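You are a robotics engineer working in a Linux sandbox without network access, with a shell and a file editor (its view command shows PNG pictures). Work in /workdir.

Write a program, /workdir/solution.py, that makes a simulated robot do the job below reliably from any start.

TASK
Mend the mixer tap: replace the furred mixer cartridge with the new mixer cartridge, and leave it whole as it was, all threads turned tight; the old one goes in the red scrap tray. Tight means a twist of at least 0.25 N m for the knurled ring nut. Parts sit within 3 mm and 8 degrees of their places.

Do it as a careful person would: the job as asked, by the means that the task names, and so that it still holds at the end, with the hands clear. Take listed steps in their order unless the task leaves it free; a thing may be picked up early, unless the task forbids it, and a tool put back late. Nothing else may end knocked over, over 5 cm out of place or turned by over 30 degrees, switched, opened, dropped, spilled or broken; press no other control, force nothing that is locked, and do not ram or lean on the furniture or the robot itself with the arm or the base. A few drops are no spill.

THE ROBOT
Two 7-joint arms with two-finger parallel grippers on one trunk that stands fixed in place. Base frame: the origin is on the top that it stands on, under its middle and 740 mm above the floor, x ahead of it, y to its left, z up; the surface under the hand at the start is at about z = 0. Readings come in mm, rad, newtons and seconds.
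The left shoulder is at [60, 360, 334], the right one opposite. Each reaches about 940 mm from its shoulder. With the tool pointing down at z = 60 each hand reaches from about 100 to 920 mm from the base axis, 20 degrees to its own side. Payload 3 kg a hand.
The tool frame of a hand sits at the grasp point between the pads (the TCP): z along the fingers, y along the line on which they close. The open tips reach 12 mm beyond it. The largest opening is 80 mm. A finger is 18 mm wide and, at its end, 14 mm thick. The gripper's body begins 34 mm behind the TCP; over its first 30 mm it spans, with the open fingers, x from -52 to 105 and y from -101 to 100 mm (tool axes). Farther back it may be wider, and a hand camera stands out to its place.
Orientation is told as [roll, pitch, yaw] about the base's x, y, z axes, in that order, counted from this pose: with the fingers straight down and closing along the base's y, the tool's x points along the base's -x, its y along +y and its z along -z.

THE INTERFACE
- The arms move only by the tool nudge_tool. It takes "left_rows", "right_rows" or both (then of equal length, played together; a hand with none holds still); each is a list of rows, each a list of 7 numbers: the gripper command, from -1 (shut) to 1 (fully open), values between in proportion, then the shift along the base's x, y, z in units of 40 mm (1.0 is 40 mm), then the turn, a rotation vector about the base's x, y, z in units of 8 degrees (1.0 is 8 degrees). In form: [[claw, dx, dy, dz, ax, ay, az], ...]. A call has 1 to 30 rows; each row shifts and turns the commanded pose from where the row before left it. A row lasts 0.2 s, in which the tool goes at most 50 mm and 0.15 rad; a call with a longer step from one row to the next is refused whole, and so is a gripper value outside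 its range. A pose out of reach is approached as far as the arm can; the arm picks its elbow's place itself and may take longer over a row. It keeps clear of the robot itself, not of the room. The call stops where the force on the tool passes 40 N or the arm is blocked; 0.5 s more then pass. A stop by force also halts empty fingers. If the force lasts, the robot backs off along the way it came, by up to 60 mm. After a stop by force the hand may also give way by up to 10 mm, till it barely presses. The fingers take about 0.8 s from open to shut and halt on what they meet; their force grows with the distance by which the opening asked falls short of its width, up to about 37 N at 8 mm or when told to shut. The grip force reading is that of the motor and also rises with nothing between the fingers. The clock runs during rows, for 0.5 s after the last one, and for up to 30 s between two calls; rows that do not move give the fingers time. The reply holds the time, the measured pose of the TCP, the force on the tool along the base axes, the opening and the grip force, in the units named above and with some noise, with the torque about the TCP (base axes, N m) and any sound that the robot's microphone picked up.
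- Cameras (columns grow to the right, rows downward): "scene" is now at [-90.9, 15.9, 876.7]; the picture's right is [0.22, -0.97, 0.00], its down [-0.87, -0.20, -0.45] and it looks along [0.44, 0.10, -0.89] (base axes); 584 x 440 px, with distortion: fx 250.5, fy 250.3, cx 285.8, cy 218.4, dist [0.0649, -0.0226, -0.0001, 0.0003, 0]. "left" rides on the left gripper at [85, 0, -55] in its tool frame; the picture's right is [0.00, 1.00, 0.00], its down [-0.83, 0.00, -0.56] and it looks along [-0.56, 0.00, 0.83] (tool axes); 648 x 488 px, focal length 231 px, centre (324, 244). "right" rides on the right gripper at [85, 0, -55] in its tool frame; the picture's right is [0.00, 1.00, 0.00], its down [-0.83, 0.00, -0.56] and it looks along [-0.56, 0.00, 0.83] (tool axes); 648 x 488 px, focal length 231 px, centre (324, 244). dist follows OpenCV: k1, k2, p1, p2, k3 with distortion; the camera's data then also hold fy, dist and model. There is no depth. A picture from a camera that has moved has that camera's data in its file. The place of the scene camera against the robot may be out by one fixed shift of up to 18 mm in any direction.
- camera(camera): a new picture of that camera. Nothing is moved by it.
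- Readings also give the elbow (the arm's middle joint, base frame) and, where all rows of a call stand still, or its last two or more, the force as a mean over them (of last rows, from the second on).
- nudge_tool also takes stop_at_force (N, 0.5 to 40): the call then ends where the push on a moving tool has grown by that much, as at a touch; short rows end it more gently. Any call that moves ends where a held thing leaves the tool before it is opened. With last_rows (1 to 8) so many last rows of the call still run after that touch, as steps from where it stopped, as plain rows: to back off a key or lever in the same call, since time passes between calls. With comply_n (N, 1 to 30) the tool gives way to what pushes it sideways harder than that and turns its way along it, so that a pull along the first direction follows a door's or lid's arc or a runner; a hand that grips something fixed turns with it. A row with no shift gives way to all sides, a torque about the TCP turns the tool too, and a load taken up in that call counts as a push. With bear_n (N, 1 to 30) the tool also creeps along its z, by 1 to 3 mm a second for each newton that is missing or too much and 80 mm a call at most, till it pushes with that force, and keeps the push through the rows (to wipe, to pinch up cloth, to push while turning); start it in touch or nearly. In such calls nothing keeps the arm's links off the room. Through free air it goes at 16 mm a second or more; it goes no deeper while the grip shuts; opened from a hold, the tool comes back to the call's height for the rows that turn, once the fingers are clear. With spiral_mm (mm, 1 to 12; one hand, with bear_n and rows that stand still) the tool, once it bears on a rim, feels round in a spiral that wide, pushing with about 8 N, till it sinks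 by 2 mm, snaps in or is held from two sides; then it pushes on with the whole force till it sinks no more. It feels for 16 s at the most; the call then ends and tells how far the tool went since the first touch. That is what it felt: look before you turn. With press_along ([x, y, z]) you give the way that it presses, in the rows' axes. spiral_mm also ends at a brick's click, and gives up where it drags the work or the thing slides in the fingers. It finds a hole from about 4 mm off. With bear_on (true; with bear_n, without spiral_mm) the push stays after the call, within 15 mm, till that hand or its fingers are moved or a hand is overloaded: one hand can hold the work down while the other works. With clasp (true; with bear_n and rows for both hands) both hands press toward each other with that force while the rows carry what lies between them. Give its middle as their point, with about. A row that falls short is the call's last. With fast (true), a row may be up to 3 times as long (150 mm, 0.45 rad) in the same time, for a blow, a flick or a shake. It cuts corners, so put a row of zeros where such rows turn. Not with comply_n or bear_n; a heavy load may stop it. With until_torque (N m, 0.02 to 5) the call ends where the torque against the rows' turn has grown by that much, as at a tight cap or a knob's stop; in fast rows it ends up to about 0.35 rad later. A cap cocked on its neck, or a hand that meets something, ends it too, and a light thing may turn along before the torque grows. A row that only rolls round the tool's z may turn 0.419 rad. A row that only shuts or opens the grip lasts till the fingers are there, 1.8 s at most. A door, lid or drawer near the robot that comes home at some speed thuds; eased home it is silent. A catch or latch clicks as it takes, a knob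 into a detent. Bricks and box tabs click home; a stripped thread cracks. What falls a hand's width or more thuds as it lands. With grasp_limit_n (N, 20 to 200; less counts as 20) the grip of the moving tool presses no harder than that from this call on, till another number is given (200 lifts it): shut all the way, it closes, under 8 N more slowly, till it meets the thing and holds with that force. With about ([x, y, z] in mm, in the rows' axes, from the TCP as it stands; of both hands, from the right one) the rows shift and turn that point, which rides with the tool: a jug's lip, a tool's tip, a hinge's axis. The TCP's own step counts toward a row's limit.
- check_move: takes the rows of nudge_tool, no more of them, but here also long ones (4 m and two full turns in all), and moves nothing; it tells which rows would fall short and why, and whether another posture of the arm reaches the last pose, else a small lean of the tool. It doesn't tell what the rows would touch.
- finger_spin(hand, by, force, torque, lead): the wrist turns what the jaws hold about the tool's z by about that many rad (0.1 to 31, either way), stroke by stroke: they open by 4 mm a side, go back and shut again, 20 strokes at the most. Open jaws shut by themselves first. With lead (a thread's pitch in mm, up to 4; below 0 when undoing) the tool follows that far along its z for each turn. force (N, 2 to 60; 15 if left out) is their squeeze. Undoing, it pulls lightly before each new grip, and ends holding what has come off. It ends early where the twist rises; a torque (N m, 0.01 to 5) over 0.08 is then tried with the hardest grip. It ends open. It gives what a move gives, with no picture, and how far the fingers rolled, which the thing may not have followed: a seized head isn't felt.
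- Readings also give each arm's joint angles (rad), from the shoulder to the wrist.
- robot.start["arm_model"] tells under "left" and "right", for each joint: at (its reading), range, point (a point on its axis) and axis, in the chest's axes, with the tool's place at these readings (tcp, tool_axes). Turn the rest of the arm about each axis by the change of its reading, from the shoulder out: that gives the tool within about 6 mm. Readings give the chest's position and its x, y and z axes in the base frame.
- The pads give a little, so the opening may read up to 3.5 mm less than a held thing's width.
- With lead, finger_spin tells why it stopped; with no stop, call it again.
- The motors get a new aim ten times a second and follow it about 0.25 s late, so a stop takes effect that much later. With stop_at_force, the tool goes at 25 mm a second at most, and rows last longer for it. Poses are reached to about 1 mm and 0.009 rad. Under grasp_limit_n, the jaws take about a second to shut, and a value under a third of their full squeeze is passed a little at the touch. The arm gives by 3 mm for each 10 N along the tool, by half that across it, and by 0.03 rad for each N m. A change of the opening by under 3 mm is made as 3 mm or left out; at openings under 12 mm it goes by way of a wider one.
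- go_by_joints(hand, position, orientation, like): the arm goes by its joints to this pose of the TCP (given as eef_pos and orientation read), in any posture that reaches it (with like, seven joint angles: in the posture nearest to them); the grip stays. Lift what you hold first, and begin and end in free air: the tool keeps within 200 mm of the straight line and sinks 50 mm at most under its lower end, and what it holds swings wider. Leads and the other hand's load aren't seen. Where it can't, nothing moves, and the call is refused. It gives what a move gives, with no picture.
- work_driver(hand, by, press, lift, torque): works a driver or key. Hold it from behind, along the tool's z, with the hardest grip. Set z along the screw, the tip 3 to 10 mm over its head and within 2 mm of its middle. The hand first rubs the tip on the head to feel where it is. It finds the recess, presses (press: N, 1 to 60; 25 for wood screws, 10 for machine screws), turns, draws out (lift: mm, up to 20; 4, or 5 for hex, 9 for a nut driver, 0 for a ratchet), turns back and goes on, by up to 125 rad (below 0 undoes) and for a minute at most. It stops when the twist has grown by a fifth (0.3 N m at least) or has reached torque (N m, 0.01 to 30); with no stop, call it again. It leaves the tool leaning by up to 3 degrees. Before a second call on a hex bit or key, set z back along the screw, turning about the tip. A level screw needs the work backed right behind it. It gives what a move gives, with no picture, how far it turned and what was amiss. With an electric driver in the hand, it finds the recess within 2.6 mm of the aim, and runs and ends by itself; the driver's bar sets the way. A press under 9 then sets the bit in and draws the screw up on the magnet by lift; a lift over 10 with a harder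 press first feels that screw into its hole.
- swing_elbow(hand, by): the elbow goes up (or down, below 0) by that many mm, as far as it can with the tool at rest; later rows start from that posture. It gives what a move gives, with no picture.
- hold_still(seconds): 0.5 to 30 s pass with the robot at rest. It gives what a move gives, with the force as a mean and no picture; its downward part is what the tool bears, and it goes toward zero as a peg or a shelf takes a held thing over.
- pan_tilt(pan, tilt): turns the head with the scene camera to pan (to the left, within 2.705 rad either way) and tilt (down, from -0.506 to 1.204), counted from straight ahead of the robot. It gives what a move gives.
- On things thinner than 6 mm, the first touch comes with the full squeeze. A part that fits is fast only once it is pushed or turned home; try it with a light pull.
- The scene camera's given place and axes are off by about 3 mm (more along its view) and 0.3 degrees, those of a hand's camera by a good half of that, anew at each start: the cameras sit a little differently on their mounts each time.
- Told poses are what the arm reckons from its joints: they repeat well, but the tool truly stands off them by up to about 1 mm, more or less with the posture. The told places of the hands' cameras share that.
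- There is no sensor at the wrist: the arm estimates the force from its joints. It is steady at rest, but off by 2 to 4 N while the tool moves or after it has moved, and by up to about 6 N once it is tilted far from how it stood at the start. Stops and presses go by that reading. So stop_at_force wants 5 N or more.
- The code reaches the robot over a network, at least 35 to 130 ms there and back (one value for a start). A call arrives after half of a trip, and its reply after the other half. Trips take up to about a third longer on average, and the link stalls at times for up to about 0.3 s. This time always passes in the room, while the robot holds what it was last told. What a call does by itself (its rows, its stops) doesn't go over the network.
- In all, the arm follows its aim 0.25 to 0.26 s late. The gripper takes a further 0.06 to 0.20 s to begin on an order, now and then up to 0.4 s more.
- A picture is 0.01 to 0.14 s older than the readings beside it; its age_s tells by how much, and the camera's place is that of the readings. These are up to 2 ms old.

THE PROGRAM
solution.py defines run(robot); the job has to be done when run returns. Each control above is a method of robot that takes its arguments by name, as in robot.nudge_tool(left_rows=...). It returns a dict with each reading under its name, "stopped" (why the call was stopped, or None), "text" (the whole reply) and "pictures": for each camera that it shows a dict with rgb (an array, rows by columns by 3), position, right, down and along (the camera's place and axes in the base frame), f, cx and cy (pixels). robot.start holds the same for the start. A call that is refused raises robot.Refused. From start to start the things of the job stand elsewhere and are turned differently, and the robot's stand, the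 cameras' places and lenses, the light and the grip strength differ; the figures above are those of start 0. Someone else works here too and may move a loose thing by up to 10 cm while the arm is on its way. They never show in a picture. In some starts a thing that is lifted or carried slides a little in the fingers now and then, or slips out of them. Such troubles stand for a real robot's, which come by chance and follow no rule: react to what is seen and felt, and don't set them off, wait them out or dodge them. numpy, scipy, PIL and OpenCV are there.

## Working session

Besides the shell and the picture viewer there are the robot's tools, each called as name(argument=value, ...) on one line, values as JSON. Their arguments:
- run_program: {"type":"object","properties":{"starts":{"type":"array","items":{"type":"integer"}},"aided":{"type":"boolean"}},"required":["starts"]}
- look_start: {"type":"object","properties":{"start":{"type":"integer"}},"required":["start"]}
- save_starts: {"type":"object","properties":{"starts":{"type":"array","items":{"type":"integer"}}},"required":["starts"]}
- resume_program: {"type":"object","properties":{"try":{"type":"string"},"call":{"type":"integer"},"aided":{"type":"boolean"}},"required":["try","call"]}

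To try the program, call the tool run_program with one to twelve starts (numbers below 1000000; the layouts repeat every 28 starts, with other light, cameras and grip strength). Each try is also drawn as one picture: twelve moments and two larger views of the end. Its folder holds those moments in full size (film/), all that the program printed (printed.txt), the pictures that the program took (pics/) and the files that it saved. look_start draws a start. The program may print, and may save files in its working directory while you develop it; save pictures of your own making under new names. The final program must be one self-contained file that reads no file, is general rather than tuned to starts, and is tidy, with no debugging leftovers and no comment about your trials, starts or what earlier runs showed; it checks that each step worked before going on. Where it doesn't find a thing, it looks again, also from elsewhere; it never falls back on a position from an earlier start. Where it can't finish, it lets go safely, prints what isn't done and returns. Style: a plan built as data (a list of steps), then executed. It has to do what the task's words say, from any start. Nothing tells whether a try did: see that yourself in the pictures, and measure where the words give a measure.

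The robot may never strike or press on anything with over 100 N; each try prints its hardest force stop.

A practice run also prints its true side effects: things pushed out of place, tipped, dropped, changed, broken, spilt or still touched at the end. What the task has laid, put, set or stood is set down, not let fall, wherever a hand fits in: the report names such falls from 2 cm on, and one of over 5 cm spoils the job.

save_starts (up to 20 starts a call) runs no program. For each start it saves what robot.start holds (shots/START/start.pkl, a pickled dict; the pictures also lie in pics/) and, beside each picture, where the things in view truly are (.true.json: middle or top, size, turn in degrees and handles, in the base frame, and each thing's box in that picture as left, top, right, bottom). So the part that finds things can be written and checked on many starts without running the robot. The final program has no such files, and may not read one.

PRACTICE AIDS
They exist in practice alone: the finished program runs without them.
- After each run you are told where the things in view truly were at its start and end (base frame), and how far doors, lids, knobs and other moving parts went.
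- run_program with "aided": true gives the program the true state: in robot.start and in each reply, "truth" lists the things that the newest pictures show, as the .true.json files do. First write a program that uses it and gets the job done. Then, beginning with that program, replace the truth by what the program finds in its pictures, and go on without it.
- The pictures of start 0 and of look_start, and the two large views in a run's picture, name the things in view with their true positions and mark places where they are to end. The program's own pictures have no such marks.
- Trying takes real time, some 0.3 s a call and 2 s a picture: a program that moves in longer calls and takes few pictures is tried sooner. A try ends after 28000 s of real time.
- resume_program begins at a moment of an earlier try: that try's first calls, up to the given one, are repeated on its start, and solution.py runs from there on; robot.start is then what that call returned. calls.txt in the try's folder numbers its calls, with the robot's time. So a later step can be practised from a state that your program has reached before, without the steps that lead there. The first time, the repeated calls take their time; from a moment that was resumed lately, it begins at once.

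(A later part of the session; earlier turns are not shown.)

View /workdir/m0.png

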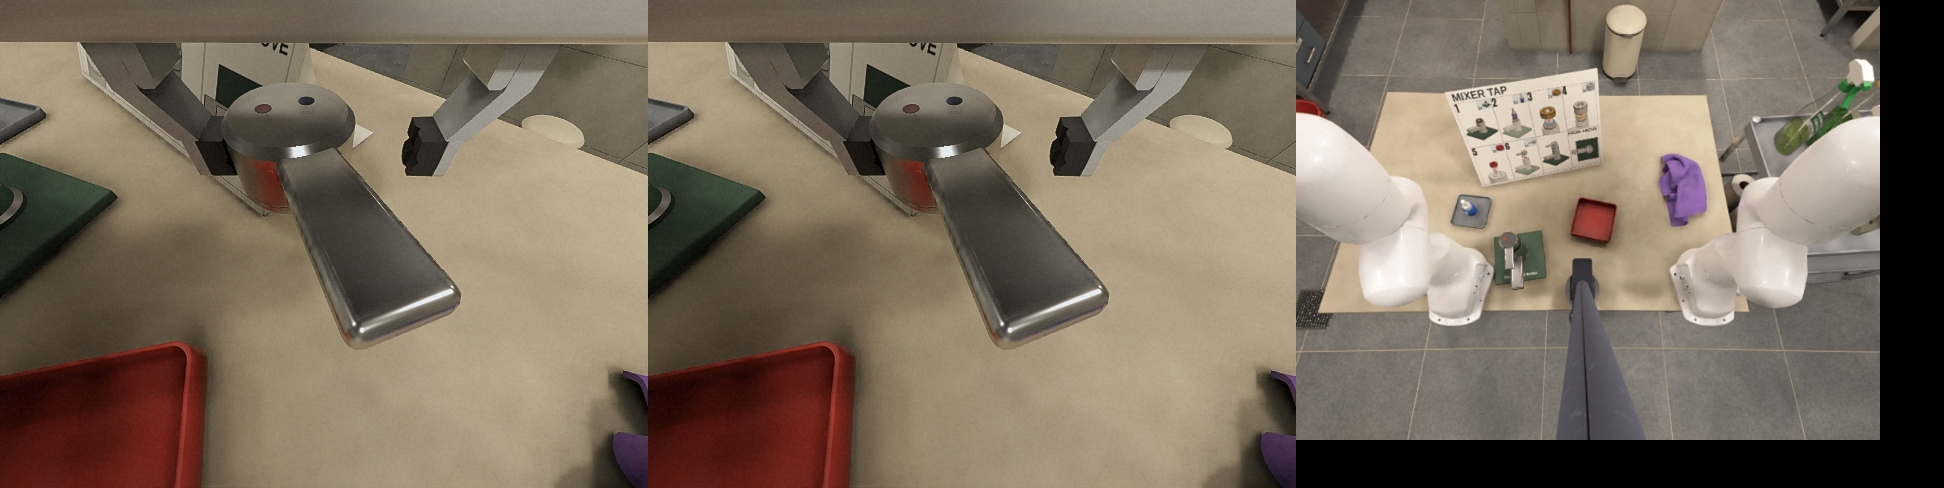

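```bash
cd /workdir; ls; wc -l src/*; cat src/a_geometry.py
```

```text
__pycache__
build.sh
data
dev
m0.png
m1.png
pics
runs
shots
solution.py
src
start0
summ.py
  368 src/a_geometry.py
  179 src/b1_things.py
  229 src/b2_vision.py
  310 src/c_rig.py
  191 src/d_bench.py
  297 src/e_fitter.py
  185 src/f_rescue.py
  218 src/g_job.py
 1977 total
"""Replace the cartridge of a mixer tap. Lengths are in mm, angles in rad, forces in N.

Every thing has a 4x4 pose with its origin on its underside, z up its axis and x towards its
front (spout, handle, lug, printed face). The job itself is the list PLAN at the end.
"""
from contextlib import suppress
from dataclasses import dataclass
from itertools import chain, islice, product

import cv2
import numpy as np
from scipy.ndimage import map_coordinates
from scipy.optimize import least_squares
from scipy.sparse.csgraph import dijkstra
from scipy.spatial.transform import Rotation

DEG = np.pi / 180
HANDS = ('left', 'right')
OTHER = {'left': 'right', 'right': 'left'}


class Failure(Exception):
    """A step could not be done."""


# ---------------------------------------------------------------------------------- poses

def spin(axis, angle):
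    """Rotation matrices about the x, y or z axis (0, 1, 2)."""
    angle = np.asarray(angle, float)
    i, j = (axis + 1) % 3, (axis + 2) % 3
    matrix = np.zeros(angle.shape + (3, 3))
    matrix[..., axis, axis] = 1
    matrix[..., i, i] = matrix[..., j, j] = np.cos(angle)
    matrix[..., j, i] = np.sin(angle)
    matrix[..., i, j] = -np.sin(angle)
    return matrix


def pose(x=0.0, y=0.0, z=0.0, heading=0.0, pitch=0.0):
    result = np.eye(4)
    result[:3, :3] = spin(2, heading) @ spin(1, pitch)
    result[:3, 3] = x, y, z
    return result


def twisted(step):
    """The pose made of a shift and a rotation vector."""
    result = pose(*step[:3])
    result[:3, :3] = Rotation.from_rotvec(step[3:]).as_matrix()
    return result


def stepped(place, step):
    """A pose shifted and turned on the spot, in base axes."""
    result = twisted(step)
    result[:3, :3] = result[:3, :3] @ place[:3, :3]
    result[:3, 3] += place[:3, 3]
    return result


def difference(start, end):
    """Shift and rotation vector from one pose to another, in base axes."""
    turn = Rotation.from_matrix(end[:3, :3] @ start[:3, :3].T).as_rotvec()
    return np.r_[end[:3, 3] - start[:3, 3], turn]


def alike(a, b, within=12.0):
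    """Whether two poses differ by less than so many mm and degrees."""
    return np.abs(difference(a, b) / (1, 1, 1, DEG, DEG, DEG)).max() < within


def raised(place, height):
    return pose(z=height) @ place


def turned(place, angle):
    return stepped(place, (0, 0, 0, 0, 0, angle))


def heading_of(place):
    return np.arctan2(place[1, 0] - place[0, 1], place[0, 0] + place[1, 1])


def tilt_of(place):
    return np.arccos(min(1.0, abs(place[2, 2])))


def stands(place):
    return place[2, 2] > np.cos(7 * DEG)


def apart(a, b):
    """Level distance between two poses."""
    return np.linalg.norm(a[:2, 3] - b[:2, 3])


def wrap(angle, period=2 * np.pi):
    return (angle + period / 2) % period - period / 2


def carry(place, points):
    return points @ place[:3, :3].T + place[:3, 3]


FINGERS_DOWN = np.diag([1.0, -1.0, -1.0, 1.0])
ZERO_ORIENTATION = np.diag([-1.0, 1.0, -1.0])


def grasp(height, side=0.0, lean=0.0):
    """Tool pose on a thing's axis; the hand camera is towards the angle `side` from its front."""
    return pose(z=height, heading=side, pitch=lean) @ FINGERS_DOWN


# ----------------------------------------------------------------------------------- arms

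SHOULDER = {'left': np.array([60.0, 360.0, 334.0]), 'right': np.array([60.0, -360.0, 334.0])}
MIRROR = {'left': -1, 'right': 1}
UPPER_ARM, ELBOW_OFFSET, FOREARM, WRIST_OFFSET, TOOL = 316.0, 82.5, 384.0, 88.0, 207.0
LINKS = np.array([[0, 0, 0], [0, 0, 0], [ELBOW_OFFSET, 0, UPPER_ARM], [-ELBOW_OFFSET, 0, FOREARM],
                  [0, 0, 0], [-WRIST_OFFSET, 0, 0], [0, 0, TOOL]])
JOINT_MIN = np.array([-2.862, -1.728, -2.862, 0.5, -2.862, -0.576, -3.648])
JOINT_MAX = np.array([2.862, 1.728, 2.862, 3.037, 2.862, 3.124, 2.077])


def beads(start, end, radius, count):
    """A row of balls (x, y, z, radius)."""
    return [(*centre, radius) for centre in np.linspace(start, end, count)]


LINK_BALLS = [np.array(balls) for balls in (
    beads((0, 0, 0), (0, -75, 0), 56, 3) + beads((0, -40, -70), (0, 0, -150), 58, 2),
    beads((0, 0, 0), (0, 75, 0), 56, 3) + beads((0, 45, 70), (0, 0, 160), 58, 3),
    beads((-82.5, 0, -110), (-40, 30, -30), 56, 3) + beads((0, 0, 0), (0, 58, 0), 55, 2),
    beads((82.5, -58, -384), (0, 0, -290), 56, 4) + [(0, 0, -230, 56)],
    beads((0, 10, -190), (0, 80, -120), 48, 3) + beads((0, 85, -70), (0, 80, 0), 46, 2)
    + [(0, 35, 0, 50)],
    beads((88, -8, 0), (0, 0, 0), 50, 3) + [(0, 0, -38, 45), (0, 0, 45, 45)],
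    beads((0, -72, -75), (0, 72, -75), 33, 5) + beads((0, -80, -54), (0, 80, -54), 22, 6)
    + [(0, 0, -122, 46), (-28, 0, -58, 24), (50, 0, -75, 22), (85, 0, -58, 26)])]
SHOULDER_BALLS = sum(len(balls) for balls in LINK_BALLS[:2])
INNER_BALLS = sum(len(balls) for balls in LINK_BALLS[:5])


def link_frames(hand, joints):
    """Axes and origins of the seven links for each row of joint angles; the last is the tool."""
    joints = np.atleast_2d(joints)
    axes, origin = np.eye(3), np.tile(SHOULDER[hand], (len(joints), 1))
    all_axes, origins = [], []
    for k, link in enumerate(LINKS):
        axes = axes @ (spin(1, joints[:, k]) if k % 2 else spin(2, MIRROR[hand] * joints[:, k]))
        origin = origin + axes @ link
        all_axes.append(axes)
        origins.append(origin)
    return np.stack(all_axes, 1), np.stack(origins, 1)


def tool_pose(hand, joints):
    axes, origins = link_frames(hand, joints)
    result = pose(*origins[0, -1])
    result[:3, :3] = axes[0, -1]
    return result


def arm_balls(hand, joints, load=()):
    """Centres and radii of balls that cover the arm, and of the extra ones at the tool."""
    axes, origins = link_frames(hand, joints)
    groups = [(k, balls * (1, MIRROR[hand], 1, 1)) for k, balls in enumerate(LINK_BALLS)]
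    groups.append((6, np.reshape(load, (-1, 4))))
    centres = [origins[:, k, None] + balls[:, :3] @ axes[:, k].transpose(0, 2, 1)
               for k, balls in groups]
    return np.concatenate(centres, 1), np.concatenate([balls[:, 3] for _, balls in groups])


def joint_room(joints):
    return np.minimum(joints - JOINT_MIN, JOINT_MAX - joints).min(-1)


def angle_about(a, b, axis):
    return np.arctan2((np.cross(a, b) * axis).sum(-1), (a * b).sum(-1))


def postures(hand, target):
    """Joint angles that give the tool pose: one row per solution and angle of the last joint."""
    mirror, tool_z = MIRROR[hand], target[:3, 2]
    q7 = np.arange(JOINT_MIN[6], JOINT_MAX[6], 0.025)
    wrist_x, axis6 = (target[:3, :3] @ spin(2, -mirror * q7))[:, :, :2].transpose(2, 0, 1)
    wrist = target[:3, 3] - TOOL * tool_z + WRIST_OFFSET * wrist_x - SHOULDER[hand]
    span = np.linalg.norm(wrist, axis=1, keepdims=True)
    line = wrist / span
    upper, fore = np.hypot(UPPER_ARM, ELBOW_OFFSET), np.hypot(FOREARM, ELBOW_OFFSET)
    found = []
    with np.errstate(invalid='ignore'):
        at_shoulder = (np.arccos((upper ** 2 + span ** 2 - fore ** 2) / (2 * upper * span))
                       + np.arctan2(ELBOW_OFFSET, UPPER_ARM))
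        at_wrist = (np.arccos((fore ** 2 + span ** 2 - upper ** 2) / (2 * fore * span))
                    + np.arctan2(ELBOW_OFFSET, FOREARM))
        along_x, along_z = (line * wrist_x).sum(1, keepdims=True), line @ tool_z[:, None]
        for wrist_sign in (1, -1):
            q6 = (np.arctan2(-along_x, along_z)
                  + wrist_sign * np.arccos(np.cos(at_wrist) / np.hypot(along_x, along_z)))
            axis5 = np.cos(q6) * tool_z - np.sin(q6) * wrist_x
            outward = (line * np.cos(at_wrist) - axis5) / np.sin(at_wrist)
            axis3 = line * np.cos(at_shoulder) + outward * np.sin(at_shoulder)
            axis4 = np.cross(outward, line)
            for sign in (1, -1):
                q1 = np.arctan2(sign * axis3[:, 1], sign * axis3[:, 0])
                axis2 = spin(2, q1)[:, :, 1]
                found.append(np.column_stack([
                    mirror * q1, sign * np.arccos(axis3[:, 2]),
                    mirror * angle_about(axis2, axis4, axis3), at_shoulder + at_wrist,
                    mirror * angle_about(axis4, axis6, axis5), wrap(q6 - 1.3) + 1.3, q7]))
        found = np.concatenate(found)
        return found[joint_room(found) > 0.1]


def follow(hand, joints, step, parts=6):
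    """The postures that the arm passes when the tool makes a straight step (shift and turn)."""
    units = np.array([1e-3] * 3 + [1.0] * 3)
    start, passed = tool_pose(hand, joints), [np.array(joints, float)]
    for share in np.arange(1, parts + 1) / parts:
        goal, now = stepped(start, np.asarray(step) * share), passed[-1]
        for _ in range(3):
            axes, origins = (item[0] for item in link_frames(hand, now))
            hinges = np.array([axes[k, :, 1] if k % 2 else MIRROR[hand] * axes[k, :, 2]
                               for k in range(7)])
            levers = origins[6] - np.vstack([SHOULDER[hand], origins[:6]])
            jacobian = np.hstack([np.cross(hinges, levers), hinges]) * units
            error = difference(tool_pose(hand, now), goal) * units
            now = now + jacobian @ np.linalg.solve(jacobian.T @ jacobian + 1e-5 * np.eye(6), error)
        passed.append(now)
    return np.array(passed)


# ------------------------------------------------------------------------------ obstacles

def block(centre, half, radius=0.0, pitch=0.0):
    """A box that is grown by a radius."""
    return pose(*centre, pitch=pitch), np.array(half, float), radius


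def column(radius, height):
    return block((0, 0, height / 2), (0.6 * radius, 0.6 * radius, height / 2 - 0.2 * radius),
                 0.4 * radius)


def placed(place, blocks):
    return [(place @ frame, half, radius) for frame, half, radius in blocks]


def block_gap(blocks, centres, radii, far=80.0):
    """For each posture, the least gap between its balls and the blocks, up to `far`."""
    gap = np.full(len(centres), far)
    low, high = centres.min(0) - radii[:, None], centres.max(0) + radii[:, None]
    for frame, half, radius in blocks:
        middle, reach = frame[:3, 3], np.abs(frame[:3, :3]) @ half + radius + far
        near = ((low < middle + reach) & (high > middle - reach)).all(1)
        if near.any():
            beyond = np.abs((centres[:, near] - middle) @ frame[:3, :3]) - half
            distance = np.linalg.norm(np.maximum(beyond, 0), axis=-1) + np.minimum(beyond.max(-1), 0)
            gap = np.minimum(gap, (distance - radius - radii[near]).min(-1))
    return gap


def ball_gap(centres, radii, other_centres, other_radii):
    squares = ((centres ** 2).sum(-1)[:, :, None] + (other_centres ** 2).sum(-1)[:, None]
               - 2 * centres @ other_centres.transpose(0, 2, 1))
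    return (np.sqrt(np.maximum(squares, 0)) - radii[:, None] - other_radii).min((1, 2))


TRUNK = [block((-80, 0, 475), (0, 0, 385), 12, pitch=-0.197), block((-100, 0, 880), (0, 0, 0), 80),
         column(50, 80), block((-12, 0, 98), (83, 20, 13), 5)]
ARM_FOOT = {hand: block((33, SHOULDER[hand][1], 60), (92, 60, 45), 37) for hand in HANDS}
ARM_POST = {hand: block((60, SHOULDER[hand][1], 240), (0, 0, 100), 60) for hand in HANDS}
ROOM = [block((-1000, 0, 0), (520, 2000, 450)), block((0, 1200, 0), (2000, 500, 450)),
        block((0, -1200, 0), (2000, 500, 450))]
ARM_BERTH = 22.0  # the robot keeps its arms this much farther apart than from its body


def robot_gap(hand, centres, radii, other_joints=None):
    """Gap between an arm's balls and the rest of the robot."""
    outer = centres[:, INNER_BALLS:], radii[INNER_BALLS:]
    gaps = [block_gap(TRUNK + [ARM_FOOT[OTHER[hand]], ARM_POST[OTHER[hand]]], centres, radii),
            block_gap([ARM_FOOT[hand]], *outer),
            ball_gap(*outer, centres[:, :SHOULDER_BALLS], radii[:SHOULDER_BALLS])]
    if other_joints is not None:
        gaps.append(ball_gap(centres, radii, *arm_balls(OTHER[hand], other_joints)) - ARM_BERTH)
    return np.min(gaps, 0)


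def awkwardness(joints):
    """How far postures are from the plain one with the elbow up and the joints well in range."""
    return (10 * np.abs(joints[..., 2]) + 8 * np.abs(joints[..., 4]) + 25 * np.maximum(0, -0.6 - joints[..., 1])
            + 80 * np.maximum(0, 0.35 - joint_room(joints)))


def between(start, end, step=0.04):
    return np.linspace(start, end, int(np.abs(end - start).max() / step) + 2)


def joint_distance(a, b):
    return np.linalg.norm((a - b) * (1.0, 1.0, 0.8, 0.8, 0.5, 0.5, 0.3), axis=-1)


def steady(joints):
    """Which postures are fit to stop at: well in range, and the upper arm not bolt upright."""
    return (joint_room(joints) > 0.08) & (np.abs(joints[..., 1]) > 0.12)


def stepping_stones(hand, start, goal, slack, rng):
    """Grow a tree of free moves from each end till they meet; return the postures on that way."""
    def grow(tree, target):
        branch = tree[joint_distance(np.array([way[-1] for way in tree]), target).argmin()]
        line = between(branch[-1], target)
        free = np.cumprod(slack(line) > 0).astype(bool)
        stops = line[free & steady(line)][::-1][3 * (not free[-1])::8][::-1]
        tree += [[*branch, *stops[:k + 1]] for k in range(len(stops))]
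        return free[-1]

    trees = [[start]], [[goal]]
    for count in range(400):
        ours, theirs = trees[count % 2], trees[1 - count % 2]
        if count < 2:
            target = follow(hand, ours[0][0], (0, 0, 160, 0, 0, 0), 4)[-1]
        elif count % 6 < 2:
            target = ours[rng.integers(len(ours))][-1] + rng.normal(0, 0.3, 7)
        else:
            target = start + rng.uniform(-0.2, 1.2, 7) * (goal - start) + rng.normal(0, 0.25, 7)
            target[[1, 3]] = rng.uniform((-1.1, 0.7), (0.8, 2.7))
            target[5] = np.pi - target[1] - target[3]
            if count % 6 < 4:
                target[:6] = rest_posture(rng.uniform(-2.7, 2.7), target[1] / 2 - 0.5, target[3])[:6]
        grow(ours, np.clip(target, JOINT_MIN + 0.1, JOINT_MAX - 0.1))
        if grow(theirs, ours[-1][-1]):
            return np.array(ours[-1] + theirs[-1])
    return None


def find_path(hand, start, goal, slack, banned=()):
    """Postures from start to goal between which `slack` stays positive, or None."""
    stones = stepping_stones(hand, start, goal, slack, np.random.default_rng(len(banned)))
    if stones is None:
        return None
    nodes = np.vstack([start, goal, stones[steady(stones)]])
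    cost, clear = joint_distance(nodes[:, None], nodes) + 0.15, set()
    for a, b in banned:
        cost[np.ix_(joint_distance(nodes, a) < 0.1, joint_distance(nodes, b) < 0.1)] = 0
    while (before := dijkstra(cost, indices=0, return_predecessors=True)[1])[1] >= 0:
        route = [1]
        while route[0]:
            route.insert(0, before[route[0]])
        for i, j in zip(route, route[1:]):
            if (i, j) not in clear and slack(between(nodes[i], nodes[j])).min() < -2:
                cost[i, j] = cost[j, i] = 0
                break
            clear.add((i, j))
        else:
            return nodes[route]
    return None


def rest_posture(outward, q2=-0.2, q4=1.0):
    """The hand held high, with the arm turned outward from straight ahead."""
    return np.array([-outward, q2, 0, q4, 0, np.pi - q2 - q4, -0.8])


REST_POSTURES = np.array([rest_posture(outward, *bend) for outward in np.arange(-10, 151, 10) * DEG
                          for bend in ((-0.45, 1.3), (-0.2, 1.0), (0.25, 0.7))])
```

```bash
cd /workdir; cat src/b1_things.py src/b2_vision.py
```

```text
# --------------------------------------------------------------------------------- things
# An edge is a row of four vectors: a point, the tangent and the normals of its two faces.

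def unit(angle, slope=0.0):
    angle = np.asarray(angle, float)
    return np.stack([np.cos(angle) * np.cos(slope), np.sin(angle) * np.cos(slope),
                     np.sin(slope) + 0 * angle], -1)


def circle(radius, z, count=12, centre=(0, 0)):
    return radius * unit(np.arange(count) * 2 * np.pi / count) + (*centre, z)


def rim(radius, z, slopes=(0, 90), centre=(0, 0)):
    """A level circular edge between two faces whose normals have these slopes."""
    count = int(10 + 2.2 * radius)
    angles = np.arange(count) * 2 * np.pi / count
    return np.stack([circle(radius, z, count, centre), unit(angles + np.pi / 2)]
                    + [unit(angles, slope * DEG) for slope in slopes], 1)


def ridge(start, end, normals, spacing=2.5):
    """A straight edge."""
    along = np.subtract(end, start)
    count = int(np.linalg.norm(along) / spacing) + 1
    points = start + along * (np.arange(count)[:, None] + 0.5) / count
    return np.array([[point, along / np.linalg.norm(along), *normals] for point in points])


def square(half, z, slopes=(0, 90), corner=0.5, spacing=2.5):
    """The level edges of a square, without its corners."""
    side = ridge((half, corner - half, z), (half, half - corner, z),
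                 [unit(0, slope * DEG) for slope in slopes], spacing)
    return np.concatenate([side @ spin(2, k * np.pi / 2).T for k in range(4)])


def wall(radius, low, high):
    """A cylinder's side: it shows an edge only where it is seen grazingly."""
    return np.concatenate([
        ridge(radius * unit(angle) + (0, 0, low), radius * unit(angle) + (0, 0, high),
              unit([angle - 6 * DEG, angle + 6 * DEG]), 3.5)
        for angle in np.arange(0, 360, 12) * DEG])


def post(half, low, high):
    """The upright edges of a square bar."""
    corner = ridge((half, half, low), (half, half, high), unit([0, np.pi / 2]))
    return np.concatenate([corner @ spin(2, k * np.pi / 2).T for k in range(4)])


def slab(centre, half, rounding, spacing=4.0):
    """The outline of a level slab whose upper and lower edges are rounded."""
    edges, core = [], np.subtract(half, rounding)
    for slope in np.arange(-82.5, 90, 15) * DEG:
        for angle in np.arange(4) * np.pi / 2:
            middle = centre + core * (unit(angle) + (0, 0, np.sign(slope))) + rounding * unit(angle, slope)
            reach = (core - 2) * unit(angle + np.pi / 2)
            normals = [unit(angle, slope + side * 7.5 * DEG) for side in (-1, 1)]
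            edges.append(ridge(middle - reach, middle + reach, normals, spacing))
    return np.concatenate(edges)


def handle_edges():
    edges = slab((43, 0, 17.8), (40, 10.9, 3.4), 1.8, 2.5) @ spin(1, -10 * DEG).T
    return edges[edges[:, 0, 0] > 25]


def grid(xs, ys, z):
    return np.array([(x, y, z) for x in xs for y in ys], float)


def on_leaflet(*places):
    """Points of the leaflet's face, given across from its middle and up from its lower edge."""
    return np.array([(95 - up * np.sin(30 * DEG), across, up * np.cos(30 * DEG))
                     for across, up in places])


@dataclass
class Thing:
    """What a thing takes up and looks like."""
    blocks: list
    spots: list  # (colour, points); 'no' before a colour means any other
    edges: list = ()
    period: float = 2 * np.pi  # the turn after which it looks the same; 0 if it is round
    colour: str = None  # if given, only borders of this colour count as its edges
    grain: float = 5.0  # the step in which it is searched for

    def __post_init__(self):
        self.edges = np.concatenate(self.edges) if self.edges else None


@dataclass(kw_only=True)
class Part(Thing):
    """A part of the tap: also how it is held and how it goes on."""
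    balls: list
    top: float  # its height on its axis
    width: float  # between the fingers
    grip_height: float
    waist: tuple  # the height and width at which it is taken from the side
    sides: tuple = tuple(range(0, 360, 20))  # where the hand's camera may be, in degrees
    lies: tuple = ((180, 0), (90, 0))  # its roll and pitch when it has fallen over, in degrees
    seat: float  # the height of its underside on the tap
    mouth: float  # the same where it first meets the tap
    push: float  # the force that takes it home


ABOVE, BELOW = (75, 105), (-75, -105)  # the faces of an edge that shows from that side only
ROLLED = ((90, 0), (90, 30), (90, 60))
STEM_EDGES = [square(4.9, 79, spacing=1.5), post(4.9, 54, 78)]
CARTRIDGE = dict(
    blocks=[column(20, 42), column(8, 79)], balls=beads((0, 0, 16), (0, 0, 40), 23, 2),
    edges=STEM_EDGES + [rim(17.3, 0.7, (0, -90)), wall(17.5, 3, 35), rim(16.9, 38.1),
                        rim(12.2, 38.1, (0, -90)), wall(12, 40, 51), rim(12.1, 52.1)],
    period=np.pi / 2, top=79, width=9.6, grip_height=67, waist=(52, 23.8), sides=(0, 90, 180, 270),
    lies=ROLLED, seat=75, mouth=105, push=6)
LUG_ROOT = np.array([(17.5, y, z) for y in (-1, 1) for z in (27, 29, 31)])
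STACK = ('old cartridge', 'nut', 'shroud', 'ring', 'lever')  # the parts on the tap, from below
ON_STEM = ('ring', 'lever')  # those with a square hole
THINGS = {
    'tap': Thing(
        [block((10, 0, 7), (75, 75, 7)), column(28, 105), block((70, 0, 65), (50, 17, 18))],
        spots=[('green', grid(range(-55, 80, 22), (-64, -48), 14)),
               ('green', grid(range(-55, 80, 22), (48, 64), 14)),
               ('no green', np.concatenate([grid(range(-55, 80, 26), (-88, 88), 7),
                                            grid((-78, 98), range(-60, 61, 24), 7)])),
               ('no green', grid(range(40, 81, 10), (-6, 6), 75)),
               ('no table', grid(range(85, 116, 10), (-6, 6), 75))],
        edges=[slab((10, 0, 7), (75, 75, 7), 3)], colour='green', grain=14),
    'scrap tray': Thing(
        [block(62 * unit(k * np.pi / 2) + (0, 0, 15), ((3, 65, 15), (65, 3, 15))[k % 2]) for k in range(4)],
        spots=[('red', square(55, 25, spacing=20)[:, 0]), ('red', circle(25, 4)),
               ('no red', square(78, 30, spacing=20)[:, 0])],
        edges=[square(65, 29, (-5, 75), corner=14, spacing=3)], period=np.pi / 2, colour='red', grain=16),
    'leaflet': Thing(
        [block((19, 0, 132), (3, 210, 153), pitch=-30 * DEG),
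         block((-76, 0, 120), (3, 210, 122), pitch=9 * DEG), block((-10, 0, 60), (50, 210, 60))],
        spots=[('green', on_leaflet((-160, 172), (-125, 183), (48, 40), (75, 52), (138, 92),
                                    (160, 93), (185, 92), (138, 42), (160, 41), (185, 42))),
               ('red', on_leaflet((-153, 77), (-117, 128))),
               ('brass', on_leaflet((35, 203), (65, 203))),
               ('white', on_leaflet((30, 290), (100, 290), (170, 290), (-185, 230), (-118, 225),
                                    (-80, 215), (-12, 215), (112, 225), (115, 170), (-190, 85),
                                    (-118, 80), (-15, 80), (15, 120), (88, 110), (150, 15)))],
        grain=20),
    'old cartridge': Part(
        spots=[('no blue', np.concatenate([circle(10, z, 6) for z in (8, 20, 32)]))], **CARTRIDGE),
    'new cartridge': Part(
        spots=[('blue', np.concatenate([circle(11, z, 6) for z in (5, 12, 19)])),
               ('no blue', circle(32, 18)), ('no blue', circle(3, 74))], **CARTRIDGE),
    'nut': Part(
        [column(25, 18)], balls=[(0, 0, 12, 26)],
        spots=[('brass', circle(19, 17.5)), ('no brass', circle(38, 9))],
        edges=[rim(23.9, 17.5), rim(13.15, 17.5, (180, 90)), rim(24.1, 0.5, (0, -90)),
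               wall(24.3, 2, 15), rim(21, 0, BELOW), rim(13.15, 14.5, BELOW)],
        period=0, top=17.5, width=48.2, grip_height=18, waist=(9, 48.2), seat=99, mouth=114, push=4),
    'shroud': Part(
        [column(28, 31)], balls=[(0, 0, 16, 31)], spots=[],
        edges=[rim(27.4, 31), rim(13.4, 31, (180, 90)), rim(27.5, 0.5, (0, -90)), wall(27.5, 2, 29),
               rim(25.3, 0, BELOW), rim(13.4, 29.5, BELOW)],
        period=0, top=31, width=54.6, grip_height=29, waist=(16, 54.6), seat=93, mouth=117, push=22),
    'ring': Part(
        [column(12, 10)], balls=[(0, 0, 5, 14)],
        spots=[('red', circle(9.5, 10))],
        edges=[rim(11.9, 10), square(5.3, 10, (180, 90), spacing=1.5), rim(11.9, 0, (0, -90)),
               wall(12, 1, 9), square(5.3, 0, BELOW, spacing=1.5)],
        period=np.pi / 2, grain=4, lies=ROLLED, top=10, width=22.8, grip_height=13, waist=(5, 22.8), seat=127, mouth=154, push=22),
    'lever': Part(
        [column(24, 30), block((50, 0, 26), (30, 11, 10))],
        balls=[(0, 0, 15, 27), (45, 0, 23, 14), (70, 0, 29, 14)],
        spots=[(colour, grid(range(30, 76, 9), (-5, 5), 28)) for colour in ('no table', 'no red')],
        edges=[rim(21, 27.8, (45, 90)), rim(24, 24.8, (0, 45)), wall(24, 2, 23), handle_edges(),
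               rim(23.8, 0.3, (0, -90)), rim(13, 0, BELOW), square(5.3, 5.5, BELOW, spacing=1.5)]
        + [rim(2.8, 27.8, ABOVE, (-4, y)) for y in (-8, 8)],
        top=28, width=47.6, grip_height=17, waist=(6, 47.6),
        sides=(0, 20, 38, 142, 160, 180, 200, 218, 322, 340), lies=((180, -4.5), (90, 9), (-90, 9)),
        seat=132, mouth=154, push=10),
}


# --------------------------------------------------------------------------------- vision

def ramp(values, low, high):
    return np.clip((values - low) / (high - low), 0, 1)


class View:
    """One picture with its camera's pose, as maps of colours and edges."""

    def __init__(self, picture, mount, arms=(), whites=None):
        self.arms = arms  # blocks that stand for the arms in the picture
        self.told = pose(*picture['position'])
        self.told[:3, :3] = np.column_stack([picture[key] for key in ('right', 'down', 'along')])
        self.frame = self.told @ mount
        self.focal = np.array([picture['f'], picture.get('fy', picture['f'])])
        self.centre = np.array([picture['cx'], picture['cy']]) - 0.5
        self.distortion = picture.get('dist')
        self.light = np.log(np.asarray(picture['rgb'], np.float32) + 8)
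        self.size = np.array(self.light.shape[1::-1])
        self.glare = np.median(picture['rgb'], -1) > 248
        # The robot's own white shell sets the white balance: the palm fills a hand picture's foot.
        shell = (self.light[-20:].reshape(-1, 3) if whites is None
                 else self.sample(self.light, self.project(whites)))
        self.light -= np.median(shell, 0)
        self.cache = {}

    def project(self, points, frame=None):
        frame = self.frame if frame is None else frame
        local = (points - frame[:3, 3]) @ frame[:3, :3]
        flat = np.clip(local[..., :2] / np.maximum(local[..., 2:], 1e-3), -30, 30)
        if self.distortion is not None:
            k1, k2, p1, p2, k3 = self.distortion
            x, y = flat[..., :1], flat[..., 1:]
            r2 = np.minimum(x * x + y * y, 2.5)
            flat = (flat * (1 + r2 * (k1 + r2 * (k2 + r2 * k3)) + 2 * (p1 * y + p2 * x))
                    + r2 * (p2, p1))
        return flat * self.focal + self.centre

    def shows(self, pixels):
        return ((pixels > 1) & (pixels < self.size - 2)).all(-1)

    def sample(self, image, pixels):
        columns, rows = np.moveaxis(np.clip(np.rint(pixels), 0, self.size - 1).astype(int), -1, 0)
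        return image[rows, columns]

    def smooth_sample(self, image, pixels):
        return map_coordinates(image, np.moveaxis(pixels[..., ::-1], -1, 0), order=1, mode='nearest')

    def in_sight(self, points, blocks):
        """Which points are in the picture and not behind one of the blocks."""
        hidden = np.zeros(self.glare.shape, np.uint8)
        for frame, half, radius in blocks:
            corners = carry(frame, (np.array(list(np.ndindex(2, 2, 2))) * 2 - 1) * (half + radius))
            cv2.fillConvexPoly(hidden, cv2.convexHull(self.project(corners).astype(np.int32)), 1)
        pixels = self.project(points)
        return self.shows(pixels) & (self.sample(hidden, pixels) == 0)

    def has(self, colour, points):
        return self.sample(self.layer(colour), self.project(points))

    def layer(self, name, blur=0.0):
        """A map of how much each pixel has a colour, or (complex) of the edges' directions."""
        if (name, blur) not in self.cache:
            if blur:
                sharp = self.layer(name)
                channels = sharp.view(np.float32).reshape(*sharp.shape, -1)
                blurred = cv2.GaussianBlur(channels, (0, 0), blur)
                self.cache[name, blur] = blurred.view(sharp.dtype).reshape(sharp.shape)
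            else:
                self.cache[name, blur] = self.edge_map() if name == 'edges' else self.colour(name)
        return self.cache[name, blur]

    def colour(self, name):
        if name.startswith('no '):
            return 1 - self.layer(name[3:])
        red, green, blue = np.moveaxis(cv2.GaussianBlur(self.light, (0, 0), 0.7), -1, 0)
        warm, cold = red - green, blue - green
        return {
            'green': ramp(-warm, 0.08, 0.16) * ramp(-cold, -0.08, 0.02),
            'red': ramp(warm, 0.25, 0.45) * ramp(cold, -0.5, -0.35) * ramp(-cold, -0.35, -0.2),
            'blue': ramp(cold, 0.2, 0.4) * ramp(-warm, 0.0, 0.12),
            'brass': ramp(-cold, 0.3, 0.5) * ramp(-warm, -0.6, -0.45),
            'white': ramp(-np.hypot(warm, cold), -0.13, -0.07) * ramp(green, -0.7, -0.4),
            'table': np.maximum(ramp(-np.hypot(warm - 0.05, cold + 0.14), -0.12, -0.08)
                                * ramp(green, -1.0, -0.7), self.glare),
        }[name].astype(np.float32)

    def edge_map(self):
        soft = cv2.GaussianBlur(self.light, (0, 0), 0.8)
        slope = (cv2.Sobel(soft, -1, 1, 0) + 1j * cv2.Sobel(soft, -1, 0, 1)) / 8
        strength = (np.abs(slope) ** 2).mean(-1)
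        return ((slope ** 2).mean(-1) / (strength + 0.02 ** 2)).astype(np.complex64)

    def outline(self, edges, place):
        """The points of a thing's edges that face the camera, their pixels and pixel normals."""
        eye = carry(np.linalg.inv(place), self.frame[:3, 3]) - edges[:, 0]
        first, second = ((edges[:, k] * eye).sum(1) > 0 for k in (2, 3))
        sharp = (edges[:, 2] * edges[:, 3]).sum(1) < 0.9
        edges = edges[(first != second) | (first & sharp)]
        pixels = self.project(carry(place, edges[:, 0]))
        along = self.project(carry(place, edges[:, 0] + edges[:, 1])) - pixels
        normals = along[:, ::-1] * (1, -1) / (np.linalg.norm(along, axis=1, keepdims=True) + 1e-9)
        shown = self.shows(pixels)
        return edges[shown], pixels[shown], normals[shown]

    def edge_matches(self, edges, place, reach, inside=None):
        """Where, within `reach` pixels across each edge, the picture has an edge; and how clear."""
        edges, pixels, normals = self.outline(edges, place)
        offsets = np.arange(-reach - 1, reach + 1.1, 0.5)
        probes = pixels[:, None] + offsets[:, None] * normals[:, None]
        sideways = (normals[:, ::-1] * (1, -1))[:, None]
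        profile = np.stack([np.mean([self.smooth_sample(channel, probes + k * sideways)
                                     for k in (-1, 0, 1)], 0)
                            for channel in np.moveaxis(np.exp(self.light / 2), -1, 0)], -1)
        rise = np.linalg.norm(profile[:, 2:] - profile[:, :-2], axis=-1)
        rise /= profile[:, 1:-1].mean((1, 2))[:, None]
        offsets, probes = offsets[1:-1], probes[:, 1:-1]
        appeal = rise * np.exp(-(offsets / (1.5 * reach)) ** 2)
        if inside:
            before, after = (self.smooth_sample(self.layer(inside), probes + k * normals[:, None])
                             for k in (-3, 3))
            appeal *= np.abs(before - after) > 0.6
        appeal[:, 1:-1] *= (rise[:, 1:-1] >= rise[:, 2:]) & (rise[:, 1:-1] > rise[:, :-2])
        rows, best = np.arange(len(edges)), appeal[:, 1:-1].argmax(1) + 1
        low, peak, high = (rise[rows, best + k] for k in (-1, 0, 1))
        shift = offsets[best] + 0.25 * np.clip((high - low) / (2 * peak - low - high + 1e-9), -1, 1)
        clear = ramp(appeal[rows, best], 0.02, 0.07)
        return edges[:, 0], pixels + shift[:, None] * normals, normals, clear


def fit_edges(views, edges, place, freedom, reaches=(5, 3, 2, 1.5), inside=None, mount=None):
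    """Move a thing's pose till its edges lie on those of the pictures.

    `freedom` is how far each shift and turn in base axes may be off; `mount` is the same
    for the camera's seat, which is then corrected too. Returns the pose, the camera's correction
    and the share of the edges that were found.
    """
    spread = np.r_[freedom, np.zeros(6) if mount is None else mount]
    free, values = spread > 0, np.zeros(12)

    def misses(guess, matches):
        values[free] = guess * spread[free]
        moved, seat = stepped(place, values[:6]), twisted(values[6:])
        return np.concatenate([
            ((view.project(carry(moved, points), frame @ seat) - found) * normals).sum(1)
            for view, frame, (points, found, normals, _) in zip(views, frames, matches)])

    frames, guess = [view.frame for view in views], np.zeros(free.sum())
    for reach in reaches:
        matches = [view.edge_matches(edges, stepped(place, values[:6]), reach, inside)
                   for view in views]
        clear = np.concatenate([match[3] for match in matches])
        if clear.sum() < 8:
            return place, np.eye(4), 0.0
        scale = reach / 4

        def residuals(trial):
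            miss = misses(trial, matches) / scale
            return np.r_[np.sign(miss) * np.sqrt(clear * np.log1p(miss ** 2)), trial]

        guess = least_squares(residuals, guess, max_nfev=12).x
        miss = misses(guess, matches)
        for view, frame in zip(views, frames):
            view.frame = frame @ twisted(values[6:])
    return stepped(place, values[:6]), twisted(values[6:]), np.mean(clear * (np.abs(miss) < 0.8))


def best_fit(views, edges, starts, freedom, reaches=(5, 3, 2, 1.5), inside=None):
    """Fit from several starting poses, the first being the likeliest; return pose and quality."""
    fits = [fit_edges(views, edges, start, freedom, reaches, inside) for start in starts]
    return max(enumerate(fits), key=lambda item: item[1][2] + 0.03 * (item[0] == 0))[1][::2]


def likeness(view, thing, base, guesses, step, outline):
    """How well a thing matches a picture at each guess (x, y, heading); 1 is perfect."""
    def pixels_of(points):
        points = carry(base, points)
        turned = (points[:, 0] + 1j * points[:, 1]) * np.exp(1j * guesses[:, 2:])
        return view.project(np.stack([turned.real + guesses[:, :1], turned.imag + guesses[:, 1:2],
                                      points[:, 2] + 0 * turned.real], -1))

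    depth = view.frame[2, 3] * 1.2
    blur = round(0.35 * step * view.focal[0] / depth, 1)
    scores = []
    for colour, points in thing.spots:
        pixels = pixels_of(points)
        scores.append((view.sample(view.layer(colour, blur), pixels) * view.shows(pixels)).mean(1))
    if outline is not None:
        pixels = pixels_of(outline[:, 0])
        along = (pixels_of(outline[:, 0] + outline[:, 1]) - pixels) @ (1, 1j)
        direction = -np.conj(along) ** 2 / (np.abs(along) ** 2 + 1e-9)
        match = (view.sample(view.layer('edges', blur), pixels) * direction).real
        scores += [np.maximum((match * view.shows(pixels)).sum(1) * 1.5 / (len(outline) or 1), 0)] * 2
    return np.prod(np.add(scores, 0.05) / 1.05, 0) ** (1 / len(scores))


def search(views, thing, near, extent, sweep, edges=False, allowed=None):
    """The pose at which a thing best matches the pictures, and how well it does.

    It is looked for within a square round the pose `near`, and turned by up to `sweep` either way.
    """
    size = max(np.linalg.norm(half[:2]) + radius + np.linalg.norm(frame[:2, 3])
               for frame, half, radius in thing.blocks)
    step = thing.grain * (1 if edges or thing.grain > 10 else 2)
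    turn = min(2 * step / size, 0.5) if sweep else 0.0
    span = np.arange(-extent, extent + step / 2, step)
    headings = np.arange(turn / 2 - sweep, sweep, turn) if turn else [0.0]
    guesses = np.stack(np.meshgrid(near[0, 3] + span, near[1, 3] + span, headings), -1).reshape(-1, 3)
    if allowed is not None:
        guesses = guesses[allowed(guesses[:, :2])]
    base, outlines = pose(*-near[:2, 3]) @ near, [None] * len(views)
    if edges:
        upper = thing.edges[(thing.edges[:, 2:] @ base[2, :3]).max(1) > 0.5]
        outlines = [upper if sweep or extent > 60 else view.outline(thing.edges, near)[0] for view in views]
        outlines = [outline[::len(outline) // 50 + 1] if len(outline) else upper for outline in outlines]
    moves = np.unique((np.array(list(np.ndindex(3, 3, 3))) - 1) * (1, 1, turn > 0), axis=0)
    for _ in range(4):
        scores = np.concatenate([
            np.mean([likeness(view, thing, base, chunk, step, outline)
                     for view, outline in zip(views, outlines)], 0)
            for chunk in np.array_split(guesses, len(guesses) // 20000 + 1)])
        order = np.argsort(-scores)[:150 if sweep or extent > 60 else 8]
        (x, y, heading), score = guesses[order[0]], scores[order[0]]
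        step, turn = step / 2, turn / 2
        guesses = (guesses[order, None] + moves * (step, step, turn)).reshape(-1, 3)
        guesses = np.unique(guesses.round(4), axis=0)
    return pose(x, y, 0, heading) @ base, score
```

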